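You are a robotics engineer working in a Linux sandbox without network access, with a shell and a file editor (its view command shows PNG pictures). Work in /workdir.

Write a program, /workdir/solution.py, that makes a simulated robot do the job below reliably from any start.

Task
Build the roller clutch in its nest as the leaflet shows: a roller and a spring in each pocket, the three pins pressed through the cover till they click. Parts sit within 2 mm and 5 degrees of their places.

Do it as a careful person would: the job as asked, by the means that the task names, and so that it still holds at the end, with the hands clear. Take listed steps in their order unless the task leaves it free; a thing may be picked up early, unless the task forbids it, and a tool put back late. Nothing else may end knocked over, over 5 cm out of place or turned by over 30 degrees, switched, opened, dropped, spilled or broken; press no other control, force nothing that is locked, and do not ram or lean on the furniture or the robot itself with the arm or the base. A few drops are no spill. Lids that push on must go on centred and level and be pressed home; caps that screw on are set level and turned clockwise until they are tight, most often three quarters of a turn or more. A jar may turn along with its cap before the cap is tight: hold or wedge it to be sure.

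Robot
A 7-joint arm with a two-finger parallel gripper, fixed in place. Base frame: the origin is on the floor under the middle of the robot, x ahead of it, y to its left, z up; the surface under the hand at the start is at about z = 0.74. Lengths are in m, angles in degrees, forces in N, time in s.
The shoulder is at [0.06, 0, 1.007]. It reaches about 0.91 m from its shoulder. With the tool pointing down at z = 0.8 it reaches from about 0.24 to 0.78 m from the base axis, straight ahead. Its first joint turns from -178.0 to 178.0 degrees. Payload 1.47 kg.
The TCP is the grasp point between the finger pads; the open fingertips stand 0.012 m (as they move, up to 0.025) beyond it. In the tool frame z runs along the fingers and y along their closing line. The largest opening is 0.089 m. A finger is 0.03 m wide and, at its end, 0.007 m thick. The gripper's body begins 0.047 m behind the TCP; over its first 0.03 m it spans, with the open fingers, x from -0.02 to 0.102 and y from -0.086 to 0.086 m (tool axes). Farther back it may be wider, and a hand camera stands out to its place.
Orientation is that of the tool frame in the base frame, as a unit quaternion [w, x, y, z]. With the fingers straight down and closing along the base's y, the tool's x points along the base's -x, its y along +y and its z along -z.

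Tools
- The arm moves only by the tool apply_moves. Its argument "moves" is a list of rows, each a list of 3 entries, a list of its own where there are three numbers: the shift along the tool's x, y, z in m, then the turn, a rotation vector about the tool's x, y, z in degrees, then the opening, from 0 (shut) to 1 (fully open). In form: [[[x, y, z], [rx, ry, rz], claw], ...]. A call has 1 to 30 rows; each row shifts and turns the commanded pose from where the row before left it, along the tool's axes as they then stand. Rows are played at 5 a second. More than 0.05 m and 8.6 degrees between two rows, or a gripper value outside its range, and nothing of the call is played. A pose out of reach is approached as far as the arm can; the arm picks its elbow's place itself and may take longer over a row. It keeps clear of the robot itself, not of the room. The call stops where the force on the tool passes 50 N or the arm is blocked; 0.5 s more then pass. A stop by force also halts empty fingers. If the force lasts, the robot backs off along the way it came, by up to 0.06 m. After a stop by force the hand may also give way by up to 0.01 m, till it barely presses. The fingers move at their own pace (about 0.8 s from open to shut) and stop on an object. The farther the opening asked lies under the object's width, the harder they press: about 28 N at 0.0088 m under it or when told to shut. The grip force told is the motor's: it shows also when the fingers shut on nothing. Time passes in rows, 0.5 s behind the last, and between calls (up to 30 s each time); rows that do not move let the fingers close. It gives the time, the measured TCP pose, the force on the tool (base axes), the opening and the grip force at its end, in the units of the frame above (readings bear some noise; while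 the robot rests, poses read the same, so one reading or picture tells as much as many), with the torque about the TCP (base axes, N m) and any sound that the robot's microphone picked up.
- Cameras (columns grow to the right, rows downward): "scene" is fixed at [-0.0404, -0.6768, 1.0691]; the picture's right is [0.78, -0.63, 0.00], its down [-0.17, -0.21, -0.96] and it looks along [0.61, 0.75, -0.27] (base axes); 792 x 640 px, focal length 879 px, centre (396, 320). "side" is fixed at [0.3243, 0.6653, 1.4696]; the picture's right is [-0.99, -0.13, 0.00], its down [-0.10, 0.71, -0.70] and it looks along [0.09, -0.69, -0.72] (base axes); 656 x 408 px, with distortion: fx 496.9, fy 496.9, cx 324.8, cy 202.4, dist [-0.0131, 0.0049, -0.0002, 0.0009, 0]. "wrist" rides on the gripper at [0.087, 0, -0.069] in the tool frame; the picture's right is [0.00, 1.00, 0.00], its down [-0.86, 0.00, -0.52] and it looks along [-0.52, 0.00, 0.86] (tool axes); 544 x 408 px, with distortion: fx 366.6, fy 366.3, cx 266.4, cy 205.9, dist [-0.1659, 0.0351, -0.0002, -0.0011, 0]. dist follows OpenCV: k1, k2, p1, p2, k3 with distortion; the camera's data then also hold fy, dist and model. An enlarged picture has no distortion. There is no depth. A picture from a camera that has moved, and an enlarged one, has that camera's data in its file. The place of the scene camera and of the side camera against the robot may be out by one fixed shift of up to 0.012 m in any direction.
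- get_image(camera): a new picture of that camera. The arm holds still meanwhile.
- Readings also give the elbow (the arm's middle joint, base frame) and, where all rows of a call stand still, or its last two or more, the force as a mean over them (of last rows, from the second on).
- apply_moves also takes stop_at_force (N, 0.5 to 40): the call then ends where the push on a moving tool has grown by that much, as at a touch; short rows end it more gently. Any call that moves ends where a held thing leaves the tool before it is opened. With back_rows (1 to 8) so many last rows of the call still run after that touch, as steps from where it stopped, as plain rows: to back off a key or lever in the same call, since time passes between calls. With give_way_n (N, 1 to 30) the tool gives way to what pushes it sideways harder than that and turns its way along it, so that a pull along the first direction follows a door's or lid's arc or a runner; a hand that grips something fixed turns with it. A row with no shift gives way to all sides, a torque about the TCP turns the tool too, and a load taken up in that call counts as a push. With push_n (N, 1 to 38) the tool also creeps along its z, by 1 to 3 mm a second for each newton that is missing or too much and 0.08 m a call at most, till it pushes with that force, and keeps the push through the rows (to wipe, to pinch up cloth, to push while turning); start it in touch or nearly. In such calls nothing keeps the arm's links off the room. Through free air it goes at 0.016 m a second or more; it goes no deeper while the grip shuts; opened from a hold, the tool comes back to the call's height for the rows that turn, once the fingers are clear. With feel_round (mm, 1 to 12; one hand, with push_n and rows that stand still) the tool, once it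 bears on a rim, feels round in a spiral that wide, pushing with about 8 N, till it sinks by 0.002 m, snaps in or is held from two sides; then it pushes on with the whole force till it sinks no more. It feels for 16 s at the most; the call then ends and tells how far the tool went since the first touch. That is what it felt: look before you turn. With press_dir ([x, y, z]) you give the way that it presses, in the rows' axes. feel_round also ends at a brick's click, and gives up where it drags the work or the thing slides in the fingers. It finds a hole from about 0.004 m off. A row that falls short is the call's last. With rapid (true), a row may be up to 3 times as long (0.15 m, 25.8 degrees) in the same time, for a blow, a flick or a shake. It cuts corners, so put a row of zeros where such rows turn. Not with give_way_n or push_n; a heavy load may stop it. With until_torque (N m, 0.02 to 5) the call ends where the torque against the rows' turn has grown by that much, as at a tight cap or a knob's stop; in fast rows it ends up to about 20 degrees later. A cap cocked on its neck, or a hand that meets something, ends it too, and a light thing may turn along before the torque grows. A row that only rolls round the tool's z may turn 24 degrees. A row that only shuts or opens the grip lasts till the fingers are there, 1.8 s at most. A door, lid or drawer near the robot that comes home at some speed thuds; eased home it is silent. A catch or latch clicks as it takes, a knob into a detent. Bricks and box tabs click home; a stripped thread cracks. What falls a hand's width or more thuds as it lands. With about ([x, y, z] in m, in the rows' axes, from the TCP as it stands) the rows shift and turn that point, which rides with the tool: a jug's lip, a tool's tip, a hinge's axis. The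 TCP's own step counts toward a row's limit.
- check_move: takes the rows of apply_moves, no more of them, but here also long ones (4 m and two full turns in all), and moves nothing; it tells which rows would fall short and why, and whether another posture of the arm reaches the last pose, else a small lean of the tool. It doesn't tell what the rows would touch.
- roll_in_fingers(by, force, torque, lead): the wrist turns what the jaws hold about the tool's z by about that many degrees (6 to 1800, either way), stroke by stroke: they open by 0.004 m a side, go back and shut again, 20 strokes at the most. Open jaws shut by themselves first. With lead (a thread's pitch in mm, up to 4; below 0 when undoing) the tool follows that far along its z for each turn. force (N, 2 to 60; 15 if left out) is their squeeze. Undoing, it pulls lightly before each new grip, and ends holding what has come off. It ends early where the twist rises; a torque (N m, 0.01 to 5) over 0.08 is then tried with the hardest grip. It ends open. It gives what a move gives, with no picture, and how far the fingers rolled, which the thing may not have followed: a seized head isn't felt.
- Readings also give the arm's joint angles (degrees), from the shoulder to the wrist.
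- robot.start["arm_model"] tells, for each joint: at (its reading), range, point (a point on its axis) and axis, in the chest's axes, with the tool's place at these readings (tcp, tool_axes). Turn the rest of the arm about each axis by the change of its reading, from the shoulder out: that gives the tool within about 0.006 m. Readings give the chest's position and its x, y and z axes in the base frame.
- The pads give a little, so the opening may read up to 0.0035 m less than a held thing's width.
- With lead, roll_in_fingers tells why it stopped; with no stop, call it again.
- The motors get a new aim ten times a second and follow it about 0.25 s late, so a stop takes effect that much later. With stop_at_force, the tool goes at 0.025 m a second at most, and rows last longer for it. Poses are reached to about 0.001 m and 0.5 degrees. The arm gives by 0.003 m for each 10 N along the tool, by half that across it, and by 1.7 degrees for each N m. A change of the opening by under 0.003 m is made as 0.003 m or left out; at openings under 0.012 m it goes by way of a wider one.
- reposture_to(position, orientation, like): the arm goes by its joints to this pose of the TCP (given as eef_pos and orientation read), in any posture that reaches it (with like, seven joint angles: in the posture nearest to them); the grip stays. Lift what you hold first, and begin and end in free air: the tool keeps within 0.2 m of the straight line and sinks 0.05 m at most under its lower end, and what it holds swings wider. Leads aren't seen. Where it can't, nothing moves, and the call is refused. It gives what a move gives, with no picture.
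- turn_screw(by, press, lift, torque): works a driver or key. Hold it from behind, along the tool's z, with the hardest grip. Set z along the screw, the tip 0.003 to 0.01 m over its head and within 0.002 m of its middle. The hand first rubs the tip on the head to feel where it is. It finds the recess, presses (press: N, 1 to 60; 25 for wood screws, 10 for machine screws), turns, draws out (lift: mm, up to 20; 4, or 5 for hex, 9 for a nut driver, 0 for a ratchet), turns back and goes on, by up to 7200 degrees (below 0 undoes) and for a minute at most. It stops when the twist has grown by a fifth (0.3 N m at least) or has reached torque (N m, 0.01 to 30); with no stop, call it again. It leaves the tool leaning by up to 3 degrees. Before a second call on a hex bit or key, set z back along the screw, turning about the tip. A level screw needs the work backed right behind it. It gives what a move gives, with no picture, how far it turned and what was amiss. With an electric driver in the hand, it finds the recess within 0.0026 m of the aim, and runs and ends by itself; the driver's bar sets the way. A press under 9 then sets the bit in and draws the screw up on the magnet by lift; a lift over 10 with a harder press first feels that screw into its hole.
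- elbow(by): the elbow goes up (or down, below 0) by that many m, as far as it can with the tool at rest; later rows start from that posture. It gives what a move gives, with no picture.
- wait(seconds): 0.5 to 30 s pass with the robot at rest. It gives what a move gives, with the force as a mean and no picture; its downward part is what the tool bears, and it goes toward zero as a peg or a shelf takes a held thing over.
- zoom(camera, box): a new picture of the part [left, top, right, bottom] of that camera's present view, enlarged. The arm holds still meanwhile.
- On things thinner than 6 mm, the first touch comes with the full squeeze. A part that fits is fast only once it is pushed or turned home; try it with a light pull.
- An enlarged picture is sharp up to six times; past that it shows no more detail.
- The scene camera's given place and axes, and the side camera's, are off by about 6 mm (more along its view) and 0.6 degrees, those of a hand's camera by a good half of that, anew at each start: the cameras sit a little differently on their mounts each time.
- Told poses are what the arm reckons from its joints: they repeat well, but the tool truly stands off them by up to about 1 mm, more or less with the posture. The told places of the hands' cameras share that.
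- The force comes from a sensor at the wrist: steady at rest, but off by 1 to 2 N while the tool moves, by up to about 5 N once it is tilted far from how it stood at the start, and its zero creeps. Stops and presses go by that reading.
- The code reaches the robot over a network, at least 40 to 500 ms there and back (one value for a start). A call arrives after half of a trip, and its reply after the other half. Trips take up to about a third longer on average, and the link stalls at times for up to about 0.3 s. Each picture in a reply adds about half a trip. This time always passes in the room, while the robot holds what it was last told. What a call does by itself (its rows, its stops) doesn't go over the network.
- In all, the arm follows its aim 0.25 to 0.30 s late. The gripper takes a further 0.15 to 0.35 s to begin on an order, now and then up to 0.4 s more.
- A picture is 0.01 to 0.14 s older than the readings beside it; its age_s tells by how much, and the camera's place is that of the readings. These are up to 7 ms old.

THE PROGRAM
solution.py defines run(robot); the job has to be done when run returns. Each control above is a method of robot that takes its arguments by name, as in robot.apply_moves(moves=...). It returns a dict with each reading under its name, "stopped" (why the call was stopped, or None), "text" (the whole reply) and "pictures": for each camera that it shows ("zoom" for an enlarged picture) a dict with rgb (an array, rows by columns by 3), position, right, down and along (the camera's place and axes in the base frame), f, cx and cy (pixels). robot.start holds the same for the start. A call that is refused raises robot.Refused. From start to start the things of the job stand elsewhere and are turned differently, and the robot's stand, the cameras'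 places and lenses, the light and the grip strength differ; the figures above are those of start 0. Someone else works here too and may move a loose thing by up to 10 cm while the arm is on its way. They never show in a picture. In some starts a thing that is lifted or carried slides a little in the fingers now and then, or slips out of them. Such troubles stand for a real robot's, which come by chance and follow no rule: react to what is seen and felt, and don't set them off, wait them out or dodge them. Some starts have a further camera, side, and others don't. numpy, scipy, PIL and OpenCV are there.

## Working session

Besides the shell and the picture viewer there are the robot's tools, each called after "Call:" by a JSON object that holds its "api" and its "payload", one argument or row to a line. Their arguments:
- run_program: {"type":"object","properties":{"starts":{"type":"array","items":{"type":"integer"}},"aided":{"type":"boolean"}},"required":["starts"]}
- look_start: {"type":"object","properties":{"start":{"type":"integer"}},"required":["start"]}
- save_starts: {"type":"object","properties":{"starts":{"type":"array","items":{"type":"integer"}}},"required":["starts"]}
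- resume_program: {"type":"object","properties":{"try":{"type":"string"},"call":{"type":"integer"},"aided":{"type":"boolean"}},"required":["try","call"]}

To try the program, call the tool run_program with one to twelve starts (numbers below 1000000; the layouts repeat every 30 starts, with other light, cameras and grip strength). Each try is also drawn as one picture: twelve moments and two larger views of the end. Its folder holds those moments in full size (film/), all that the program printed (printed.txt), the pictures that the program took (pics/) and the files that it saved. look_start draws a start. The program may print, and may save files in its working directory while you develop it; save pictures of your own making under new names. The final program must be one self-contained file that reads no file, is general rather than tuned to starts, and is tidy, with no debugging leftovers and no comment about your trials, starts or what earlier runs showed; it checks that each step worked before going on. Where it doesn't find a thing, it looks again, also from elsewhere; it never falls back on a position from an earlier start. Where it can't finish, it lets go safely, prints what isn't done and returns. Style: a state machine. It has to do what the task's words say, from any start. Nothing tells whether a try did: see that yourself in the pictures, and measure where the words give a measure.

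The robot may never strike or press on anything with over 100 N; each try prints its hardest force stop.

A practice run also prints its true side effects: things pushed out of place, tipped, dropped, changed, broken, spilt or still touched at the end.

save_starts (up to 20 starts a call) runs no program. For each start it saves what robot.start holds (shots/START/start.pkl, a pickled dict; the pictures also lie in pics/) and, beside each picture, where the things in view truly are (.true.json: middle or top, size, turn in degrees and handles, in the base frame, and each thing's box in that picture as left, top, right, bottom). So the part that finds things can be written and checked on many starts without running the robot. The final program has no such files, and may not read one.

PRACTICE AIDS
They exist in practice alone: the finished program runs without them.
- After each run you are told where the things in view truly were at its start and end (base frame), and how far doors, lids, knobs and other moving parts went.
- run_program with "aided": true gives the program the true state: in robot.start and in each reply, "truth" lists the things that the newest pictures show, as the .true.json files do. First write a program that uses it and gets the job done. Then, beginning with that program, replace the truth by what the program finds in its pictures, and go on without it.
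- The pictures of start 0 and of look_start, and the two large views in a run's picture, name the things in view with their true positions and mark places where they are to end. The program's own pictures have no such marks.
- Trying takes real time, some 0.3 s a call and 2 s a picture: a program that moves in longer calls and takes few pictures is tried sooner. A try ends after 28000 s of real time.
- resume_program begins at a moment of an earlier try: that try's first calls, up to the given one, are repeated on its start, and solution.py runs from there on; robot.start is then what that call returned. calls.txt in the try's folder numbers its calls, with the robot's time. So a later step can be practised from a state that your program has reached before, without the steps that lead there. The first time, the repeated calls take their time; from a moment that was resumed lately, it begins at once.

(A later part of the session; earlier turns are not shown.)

```bash
cd /workdir && ls && python3 dev/sum.py 032 | head -100 && wc -l src/*.py
```

```text
__pycache__
build.sh
dev
mont.py
pics
runs
shots
solution.py
src
src_v1
src_v2
src_v3
src_v4
src_v5
src_v6
src_v7
src_v8
start0
summ.py
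summ2.py
== 032_start212 cpu 196 MB 358 done 18 clock 1345.8
  [shift roller6 p20] [spring10 0.,0. slant] [shift spring11 p0] [erect spring11 p63] 
  !spring11#360 carry the part slipped [stray spring [536.7 176.3 53. ] y137 t0m s0.30] [shift spring13 p-20] [slid cover14#537 x-0.1 z1.1 r-0 s0.30 true[-1.1 1.4 2.1] t0] 
  !cover14#537 carry the cover sits badly in the fingers [slid cover14#540 x-0.6 z1.1 r-0 s0.34 true[-1.9 0.7 2.3] t0] 
  !cover14#613 pick the fingers closed to 0.0 mm, not on the cover 
  t -0. 0.2 -0.1 0.2 -0.2 -0.1 | yaw 1.9(2) -1.4(-1) -0.7(-1) 1.7(2) -2.2(-2) -0.2(0) -0.5(-39) | snaps 3
== 032_start213 cpu 174 MB 366 done 18 clock 1014.1
  [MISSED roller [505 38 9 ] r104 y-41 0 t0] [slid ring0#79 x1.6 z-2.8 r-0 s0.75 true[-0.5 1.2 -1. ] t0] [slid race1#101 x1.6 z-2.7 r-0 s0.69 true[-0.1 0.5 -1.5] t0] [slid roller3#142 x1.5 z-2.6 r-0 s0.68 true[ 0.7 0.7 -1.1] t0] [unwind] [shift roller4 p10] [slid roller4#179 x2.1 z-3.3 r-0 s0.72 true[ 0.9 1.2 -0.1] t1] [unseen roller7#232] [nudge spring8] 
  !spring10#340 carry the part slipped [stray spring [535.6 126. 52.8] y151 t0 s0.38] [shift spring10 p10] [stray spring [535.2 126.1 52.2] y148 t0 s0.34] [nudge spring13] [slid cover14#617 x1.6 z-3.0 r0 s0.44 true[ 0.1 1. -1.3] t0] 
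  t -0.5 -0.6 0.7 0.4 -0.4 -0.1 | yaw -0.3(-1) 0.6(0) -0.4(-1) 1.6(1) 0.0(-1) -0.7(-2) -0.4(-39) | snaps 3
== 032_start214 cpu 558 MB 373 done 13 clock 3029.0
  [MISSED roller [661 273 9 ] r139 y1 0 t0] [MISSED spring [648 314 9 ] r165 y138 0 t0] [MISSED ring [ 754 -157 4 ] r376 y149 0 t0] [MISSED cover [621 6 8 ] r172 y-73 0 t0] [unseen roller2#124] 
  !roller2#124 approach the roller is not where it was seen [stray roller [588.2 192. 42.2] y-144 t91 s0.32] [MISSED roller [413 84 9 ] r177 y-149 0 t0] [MISSED roller [614 482 9 ] r315 y-52 0 t0] [MISSED spring [648 314 9 ] r165 y138 0 t0] [unseen roller7#327] [stray roller [587.8 192. 42. ] y-146 t92 s0.30] [shift roller7 p20] 
  !spring8#432 approach the spring is not where it was seen [nudge spring8] [nudge spring9] x2 [shift spring10 p20] [nudge spring10] [spring11 0.8,0.] [shift spring12 p10] [unseen spring13#708] [stray spring [536. 176.8 52.7] y147 t0 s0.38] [MISSED cover [621 6 8 ] r173 y-73 0 t0] [stray spring [535.9 176.7 52.3] y147 t0 s0.38] [unseen spring13#839] x2 [slid spring13#858 x-3.2 z-0.2 r0 s0.61 true[-0.3 0.9 0.3] t1] [spring13 -1.7,-0.] 
  !spring13#861 insert the spring does not go into its place [slid spring13#948 x5.3 z0.2 r0 s0.65 true[ 2.4 -5.1 -0.1] t1] [stray spring [536. 176.6 52.7] y149 t0 s0.38] [MISSED spring [426 327 9 ] r212 y-139 0 t0] [slid spring13#1037 x2.8 z0.3 r-0 s0.57 true[ 0.3 0.7 -0.1] t0] [spring13 -1.7,-0.] 
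  !spring13#1040 insert the spring does not go into its place [stray spring [535.5 177.1 52.4] y147 t0 s0.37] [MISSED pin [549 -90 12 ] r261 y-106 0 t0] [slid spring13#1226 x-2.4 z-0.1 r-0 s0.59 true[-0.2 0.6 0. ] t0] [spring13 -1.7,-0
  t -0.2 -0.1 -0.5 -0.6 -0.4 0. | yaw -0.6(2) -0.7(2) -0.3(2) 1.1(3) -0.3(2) | snaps 0
== 032_start215 cpu 155 MB 368 done 18 clock 1075.0
  
  !ring0#80 insert the part slipped 
  !roller6#269 carry the part slipped [stray roller [596.6 156.1 41.9] y60 t86 s0.30] [erect roller7 p63] [shift spring8 p10] [nudge spring9] 
  !cover14#557 carry the part slipped [unwind] 
  t -0.6 -0.5 -0. 0.5 0.5 -0.1 | yaw 1.9(2) 0.2(0) 1.1(1) 0.1(0) -0.2(0) 2.1(2) 0.3(-38) | snaps 3
== 032_start216 cpu 99 MB 371 done 18 clock 954.9
  [unseen roller3#135] 
  !roller3#135 approach the roller is not where it was seen [stray roller [542.9 150.6 43.1] y179 t96 s0.30] 
  t -0.6 -0.2 0. 1. 0.5 -0.1 | yaw -0.0(0) 1.0(1) 1.4(1) 1.0(1) 1.4(2) -1.1(-1) -0.5(-39) | snaps 3
== 032_start217 cpu 109 MB 371 done 18 clock 946.5
  [shift roller3 p0] [erect roller3 p63] [shift roller4 p30] 
  !spring8#285 pick the fingers met something on their way down to the spring [nudge spring9] [shift spring13 p0] 
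  t -0.1 -0.5 0.9 0.8 -0.1 -0.3 | yaw 0.2(-0) -0.3(-0) 0.7(1) 0.5(1) -1.7(-2) -0.5(-0) -0.2(-38) | snaps 3
== 032_start218 cpu 74 MB 322 done 18 clock 926.3
  [shift roller7 p20] [shift spring8 p0] [nudge spring12] [nudge spring13] 
  t -0.4 -0.4 0.5 0.6 -0.3 -0.5 | yaw -1.9(-2) 0.3(0) -0.6(0) -0.1(0) 0.8(1) -0.9(-1) 0.0(-38) | snaps 3
== 032_start219 cpu 109 MB 361 done 18 clock 1008.4
  
  !roller5#183 pick the fingers closed to 0.0 mm, not on the roller [stray roller [625.1 89. 42.9] y179 t95 s0.30] [shift spring8 p0] [shift spring12 p20] [shift spring13 p10] [shift pin17 p10] 
  t -0.5 0. 0.8 0.7 0.1 -0.5 | yaw 0.5(1) 0.2(-0) 0.1(-0) -0.3(-0) -0.3(-0) 1.3(1) 0.1(-38) | snaps 3
== 032_start220 cpu 177 MB 353 done 18 clock 1099.5
  [unseen ring0#68] 
  !ring0#68 approach the ring is not where it was seen [shift race1 p20] 
  !race1#166 set_down the part slipped [shift roller7 p20] [shift spring8 p43] [slid spring8#384 x-1.7 z-0.6 r-0 s0.62 true[-0.4 0.4 -1.1] t0] [nudge spring8] [nudge spring9] [spring10 0.,0. slant] [nudge spring11] [shift spring12 p10] [shift spring13 p10] 
  t 0.1 0.5 -0.3 -0.9 -0.2 -0.2 | yaw -0.6(-1) 0.2(-0) 2.3(3) -0.3(-0) -1.4(-1) 1.2(1) -0.6(-38) | snaps 3
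== 032_start221 cpu 79 MB 311 done 18 clock 778.3
  [shift roller6 p10] [shift spring8 p30] [erect pin17 p-9] 
  t 0.1 -0.2 0.3 -0.2 0.1 -0.1 | yaw 0.2(-0) 1.1(1) 2.4(2) 1.6(2) 0.1(-0) -0.1(-0) -0.2(-38) | snaps 3
== 032_start223 cpu 116 MB 362 done 18 clock 1298.8
  [shift ring0 p10] [shift roller2 p30] [shift roller3 p20] [shift roller4 p0] [erect roller4 p63] 
  !roller7#300 carry the part slipped [shift roller7 p0] [erect roller7 p63] [shift spring8 p10] [shift spring11 p30] [nudge spring12] 
  t -0.6 -0.1 0.2 0.5 -0.4 -0.6 | yaw -1.4(-1) -1.2(-1) -0.1(-0) -0.2(-0) -0.1(-0) 1.4(1) -0.0(-38) | snaps 3
== 032_start229 cpu 115 MB 371 done 18 clock 966.0
  [shift roller3 p20] [unseen roller6#206] x2 [shift spring8 p10] [shift spring9 p10] [shift spring13 p20] [nudge spring13] [nudge cover14] [unseen pin17#554] 
  !pin17#554 approach the pin is not where it was seen 
  t -0.1 -0.1 0.3 0.8 -0. -0.4 | yaw -0.7(-1) 0.2(-0) 1.5(2) 0.1(-0) -0.9(-1) -1.0(-1) 0.0(-38) | snaps 3
   95 src/a_head.py
  112 src/b_shapes.py
  180 src/c_vision.py
  225 src/d_arm.py
  205 src/e_find.py
  248 src/f_map.py
  256 src/g_plan.py
  625 src/h_job.py
 1946 total
```

```bash
cd /workdir && cat src/f_map.py
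```

```text
def find_large(views, kind, where, bench_hue=None):
    """The best match for the housing, ring, race or cover among the places that `where` allows."""
    rims = {"housing": [(50, HOUSING_TOP)], "ring": [(23.5, 8), (17.7, 8)],
            "race": [(20.5, 34), (17.4, 34), (23.7, 20)], "cover": [(50, 6), (28, 17), (21.7, 17)]}[kind]
    if kind == "housing":
        searches = [(0, PLATE_TOP, 3)]
    else:
        searches = [(0, 0, 4.5), (16, 0, 12), (PLATE_TOP, PLATE_TOP, 6)]
    best = Part(kind, Pose())
    for raised, level, reach in searches:
        for spot in round_spots(views, [(radius, z + raised) for radius, z in rims], where):
            close = seeing(views, spot + SHAPES[kind].middle, 1 if kind == "housing" else 3)
            part = identify(close, [kind], spot, level, reach, bench_hue) if best.score < 0.47 else None
            best = part if part and part.score > best.score else best
    return best


def reconcile(views, poses):
    """The camera's error on its mount, and the housing's pose, that reconcile these sightings of it."""
    marks = circle(45, HOUSING_TOP, count=6)[:, :3]
    seen = [view.camera.inverse()(pose(marks)) for view, pose in zip(views, poses)]

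    def unpack(x):
        return Pose(x[:3], turn(*x[3:6])), Pose(poses[0].p + x[6:9], turn(z=poses[0].yaw + x[9]))

    def misfit(x):
        error, housing = unpack(x)
        gaps = [x[:3] * 0.1, x[3:6] * 0.7]
        for view, q in zip(views, seen):
            model = (view.told @ error).inverse()(housing(marks))
            gaps.append((model[:, :2] / model[:, 2:] * q[:, 2:] - q[:, :2]).ravel())
        return np.concatenate(gaps)

    return unpack(least_squares(misfit, np.zeros(10), loss="soft_l1", f_scale=0.3).x)


def sight_mount(views, housing):
    """The camera's error on its mount and the housing's pose, from pictures of the housing from all sides."""
    shape, error = SHAPES["housing"], Pose()
    for reach, angles, heights in ((11, (-3, 0, 3), (-8, -4, 0, 4, 8)), (3, (0, 60), (0,))):
        starts = [housing @ Pose(z * UP, turn(z=angle)) for angle, z in product(angles, heights)]
        sightings = []
        for view in views:
            view.camera = view.told @ error
            pose = max((slide([view], shape, start, reach) for start in starts), key=lambda trial: trial[1])[0]
            pose, score = fit([view], shape, fit([view], shape, pose, STANDING, 2.5)[0], STANDING, 1.0)
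            sightings += [(view, pose)] * int(score > 0.4)
        sightings = max(([(view, pose) for view, pose in sightings if abs(wrap(pose.yaw - start.yaw)) < 6] for start in starts),
                        key=len)
        if len(sightings) < len(views) - 2:
            raise Mishap("the housing is not clearly seen")
        error, housing = reconcile(*zip(*sightings))
    return error, housing


# ---------------------------------------------------------------- the map of the bench

def disc(radius):
    size = 2 * int(radius / CELL) + 1
    return cv2.getStructuringElement(cv2.MORPH_ELLIPSE, (size, size))


def grown(mask, by):
    return cv2.dilate(mask.astype(np.uint8), disc(by)) > 0


def shrunk(mask, by):
    return ~grown(~mask, by)


def blocks(mask, side):
    """Those pieces of a mask that squares of this side fit into."""
    size = 2 * int(side / CELL / 2) + 1
    return cv2.morphologyEx(mask.astype(np.uint8), cv2.MORPH_OPEN, np.ones((size, size), np.uint8)) > 0


def find_leaflet(views, housing, half_width):
    """The middle of the leaflet's lower edge, a straight step from the bench to brighter paper; far off if none is seen."""
    seen, step = np.zeros(CELLS, bool), np.zeros(CELLS, bool)
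    for view in views:
        light, shown = view.on_map(np.float32(view.light), 0), shrunk(view.laid_flat(True, 0), 8)
        seen |= shown
        sharp, lasting = (np.roll(light, -ahead, 0) - np.roll(light, back, 0) for ahead, back in ((1, 2), (4, 4)))
        step |= shown & (sharp > 0.2) & (lasting > 0.1)
    votes = np.float32(2 * step - 1) * (seen & (GRID[..., 0] > housing.p[0] + 85))
    trials = [(50, Pose((2000, 0, 0)))]
    for yaw in np.arange(-20, 20, 0.5):
        stroke = np.zeros((111, 221), np.float32)
        reach = np.int32(half_width / CELL * toward(yaw + 90)[1::-1])
        tally = cv2.filter2D(votes, -1, cv2.line(stroke, (110, 55) - reach, (110, 55) + reach, 1))
        trials.append((tally.max(), Pose(GRID.reshape(-1, 3)[tally.argmax()], turn(z=yaw))))
    return max(trials, key=lambda trial: trial[0])[1]


class Bench:
    """Where the bench top is bare, and how high the fixed things on it stand."""
    CONVEYOR_HEIGHT, BEARING_HEIGHT, POST_HEIGHT, GUARD_HEIGHT = 60.0, 30.0, 26.0, 240.0
    POST_CIRCLE, NEST_HALF_SIDE, LEAFLET_HALF_WIDTH, LEAFLET_SLOPE = 64.0, 74.0, 210.0, 1.75

    def __init__(self, housing, views):
        self.housing = housing
        self.hue = np.median(np.float32([view.hue[::8, ::8] for view in views]).reshape(-1, 2), axis=0)
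        self.zone = (np.abs(GRID[..., 1] - housing.p[1]) < 530) & (from_point(SHOULDER) < 890) & (GRID[..., 0] > 265)
        half, slope = self.LEAFLET_HALF_WIDTH, self.LEAFLET_SLOPE
        edge = find_leaflet(views, housing, half)
        behind, beside, _ = np.moveaxis(edge.inverse()(GRID), 2, 0)
        self.leaflet = (np.abs(beside) < half + 6) * (behind > -4) * np.clip(16 + slope * behind, 13, 265)
        self.sheet = edge([(x, y, slope * x) for x in range(8, 150, 10) for y in (-half, 0, half)])
        self.bare, self.wood, self.blue, self.brass, self.yellow = (np.zeros(CELLS, bool) for _ in range(5))
        self.heights = np.zeros(CELLS)

    def learn(self, views):
        """Sorts what the pictures show by hue: bare bench, the trays, the nest's posts and the conveyor's end plate."""
        for view in views:
            view.hide(self.sheet)
            greenness, blueness = cv2.split(cv2.blur(np.float32(view.hue) - self.hue, (5, 5)))
            bare = view.even & (np.abs(greenness) < 0.017) & (np.abs(blueness) < 0.04)
            self.bare |= view.laid_flat(cv2.morphologyEx(np.uint8(bare), cv2.MORPH_OPEN, np.ones((7, 7), np.uint8)) > 0, 0)
            self.wood |= view.laid_flat((blueness < -0.25) & (blueness > -0.8), PLATE_TOP)
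            self.blue |= view.laid_flat(blueness > 0.4, PLATE_TOP)
            self.brass |= view.laid_flat(blueness < -0.6, self.POST_HEIGHT)
            yellow = ndimage.binary_dilation((greenness > 0.22) & (blueness < -0.7), iterations=3)
            self.yellow |= view.laid_flat(yellow, 3) & view.laid_flat(yellow, self.CONVEYOR_HEIGHT - 10)

    def settle(self, parts):
        """Works out the heights, leaving out these large loose parts."""
        for part in parts:
            if part.pose.tilt < 6 and part.level < 5:
                self.bare |= from_point(part.pose.p) < part.shape.radius + 3
        self.bare &= (self.leaflet == 0) & (np.abs(GRID - self.housing.p).max(2) > self.NEST_HALF_SIDE)
        end_plate = ndimage.binary_opening(self.yellow & (GRID[..., 1] > self.housing.p[1]), np.ones((30, 1)))
        conveyor = np.maximum.accumulate(end_plate, axis=1)
        labels = ndimage.label(shrunk(self.bare & ~conveyor, 2))[0]
        bare = grown(labels == np.bincount(labels[labels > 0]).argmax(), 10) & self.bare
        before_plate = np.roll(conveyor, -4, axis=1) & ~conveyor
        taken = blocks(~bare & ~before_plate | conveyor, 30)
        trays = grown(shrunk(grown(self.wood, 8), 20), 22)
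        radius = from_point(self.housing.p)
        bearings = grown(shrunk(grown(self.blue & (radius > 110), 24), 44), 30)
        unknown = blocks(taken & ~trays & ~bearings & (radius > 102), 24)
        behind = unknown & (GRID[..., 0] > self.housing.p[0] + 100)
        depth = CELL * ndimage.distance_transform_edt(behind)
        guard = unknown & (GRID[..., 1] < self.housing.p[1] - 545) & (GRID[..., 0] < 330)
        layers = [(radius < 51, HOUSING_TOP), (grown(self.brass, 2) & (radius < self.POST_CIRCLE), self.POST_HEIGHT),
                  (conveyor, self.CONVEYOR_HEIGHT), (self.leaflet > 0, self.leaflet), (behind, np.minimum(13 + 2 * depth, 240)),
                  (guard, self.GUARD_HEIGHT), (unknown, self.CONVEYOR_HEIGHT), (taken & bearings, self.BEARING_HEIGHT),
                  (taken, PLATE_TOP)]
        self.heights = np.select(*map(list, zip(*layers)))

    def with_parts(self, parts):
        heights = self.heights.astype(np.float32)
        for part in parts:
            corners = part.corners
            footprint = np.zeros(CELLS, np.uint8)
            cv2.fillConvexPoly(footprint, cv2.convexHull(np.int32(np.c_[cell_of(corners)[::-1]])), 1)
            heights = np.maximum(heights, footprint * np.float32(corners[:, 2].max()))
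        return heights


def find_on_housing(views, kind, bench, built):
    """The best match for a part of that kind that has come down on the clutch instead of in its seat."""
    levels = {"pin": (50, 42), "cover": (58, 50, 42), "race": (44, 37, 30)}.get(kind, (44, 37))

    def astray(part):
        seated = any(other.kind == kind and apart(part.middle, other.middle) < 10
                     and part.level < other.corners[:, 2].max() - 1.5 for other in built)
        return not seated and part.level > min(levels) - 5 and part.middle[2] > {"cover": 55, "race": 45}.get(kind, 0)

    if kind in SMALL:
        spots = [bench.housing.p + 36 * toward(angle) for angle in range(0, 360, 30)]
    else:
        spots = [bench.housing.p + (x, y, 0) for x in (-22, 0, 22) for y in (-22, 0, 22)]
    found = [identify(views, [kind], spot, level, 11, bench.hue) for spot, level in product(spots, levels)]
    return max((part for part in found if part and astray(part)), key=lambda part: part.score, default=Part(kind, Pose()))


def find_on_its_side(views, bench, kind, where):
    """The best match for a ring or race that has rolled away and shows no circle from above."""
    shape, trials, spots = SHAPES[kind], [], []
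    for spot in small_spots(views, where & (bench.heights <= PLATE_TOP)):
        spots += [spot] * all(apart(spot, other) > 18 for other in spots)
    for spot, angle in product(spots, range(0, 360, 20)):
        close = seeing(views, spot + shape.radius * UP, 2)
        trials.append(slide(close, shape, resting(kind, turn(z=angle) @ turn(y=90), spot, 0), 27, 3))
    spots = []
    for pose, _ in sorted(trials, key=lambda trial: -trial[1]):
        spots += [pose(shape.middle)] * all(apart(pose(shape.middle), other) > 15 for other in spots)
    found = [identify(seeing(views, spot, 3), [kind], spot, 0, 4.5, bench.hue) for spot in spots[:6] if where[cell_of(spot)]]
    return max(filter(None, found), key=lambda part: part.score, default=Part(kind, Pose()))


def find_large_parts(views, bench, kinds, doubted):
    """The parts of these kinds that lie about, away from the places in `doubted`."""
    found = []
    for kind in kinds:
        where = grown(shrunk(bench.bare | bench.wood, 8), SHAPES[kind].radius + 22) & bench.zone & (bench.leaflet == 0)
        for place, gap in [(bench.housing.p, 55)] + [(p, 15) for p in doubted] + [(part.middle, 30) for part in found]:
            where &= from_point(place) > gap
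        part = find_large(views, kind, where, bench.hue)
        found += [part] * int(part.score > 0.31)
        if part.score < 0.42 and kind != "cover":
            lying = find_on_its_side(views, bench, kind, where)
            found += [Part(kind, lying.pose, 0.31)] * int(lying.score > max(part.score, 0.31))
    return found


def small_part_at(views, bench, spot):
    """The roller, spring or pin near a spot; things close to a fixture are believed less, as its edges mislead."""
    close = seeing(views, spot + 12 * UP, 3, margin=3)
    if not close:
        return None
    around = np.array([colour_at(close, spot + (x, y, 12), bench.hue) for x, y in product((-10, -5, 0, 5, 10), repeat=2)])
    kinds = ["roller"] + ["spring"] * int(around[:, 0].max() > 0.35) + ["pin"] * int(around[:, 1].min() < -0.5)
    ground = bench.heights[cell_of(spot + circle(11, 0)[:, :3])]
    found = [identify(close, kinds, spot, level, 12, bench.hue) for level in (0, PLATE_TOP) if level in ground]
    found = [part for part in found if part and part.score > 0.2]
    for part in found:
        body = part.pose(np.array(list(product((-4, 0, 4), (-4, 0, 4), (1, 6, 12, 18)))))
        part.score *= min(np.mean([view.lookup(view.hidden, view.project(body)) == 0 for view in close]) + 0.1, 1)
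        under, cramped = (bench.heights[cell_of(part.middle + circle(radius, 0)[:, :3])].max() for radius in (0, 13))
        part.score -= 0.15 * (under > PLATE_TOP)
        if part.kind != "spring":
            part.score += 0.08 - (cramped > 0) * (0.08 + 0.1 * (not part.upright) + 0.1 * (under > 0))
    return max(found, key=lambda part: part.score, default=None)


def find_small_parts(views, bench, larger):
    """All rollers, springs and pins that lie about; a second round finds those that stand close to another."""
    where = bench.zone & grown(bench.heights <= PLATE_TOP, 6)
    for part in larger + [Part("housing", bench.housing)]:
        where &= from_point(part.middle) > part.shape.radius - 2
        for view in views:
            view.hide(part.pose(part.shape.hull * (1.03, 1.03, 1)))
    distinct = []
    for _ in range(2):
        found = [small_part_at(views, bench, spot) for spot in small_spots(views, where)]
        near = np.zeros(CELLS, bool)
        for part in sorted(filter(None, found), key=lambda part: -part.score):
            if all(apart(part.middle, other.middle) > 10.5 for other in distinct):
                distinct.append(part)
                if part.score > 0.3:
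                    near |= from_point(part.middle) < 34
                    for view in views:
                        view.hide(part.middle + 1.25 * (part.corners - part.middle))
        where &= near
    return distinct
```

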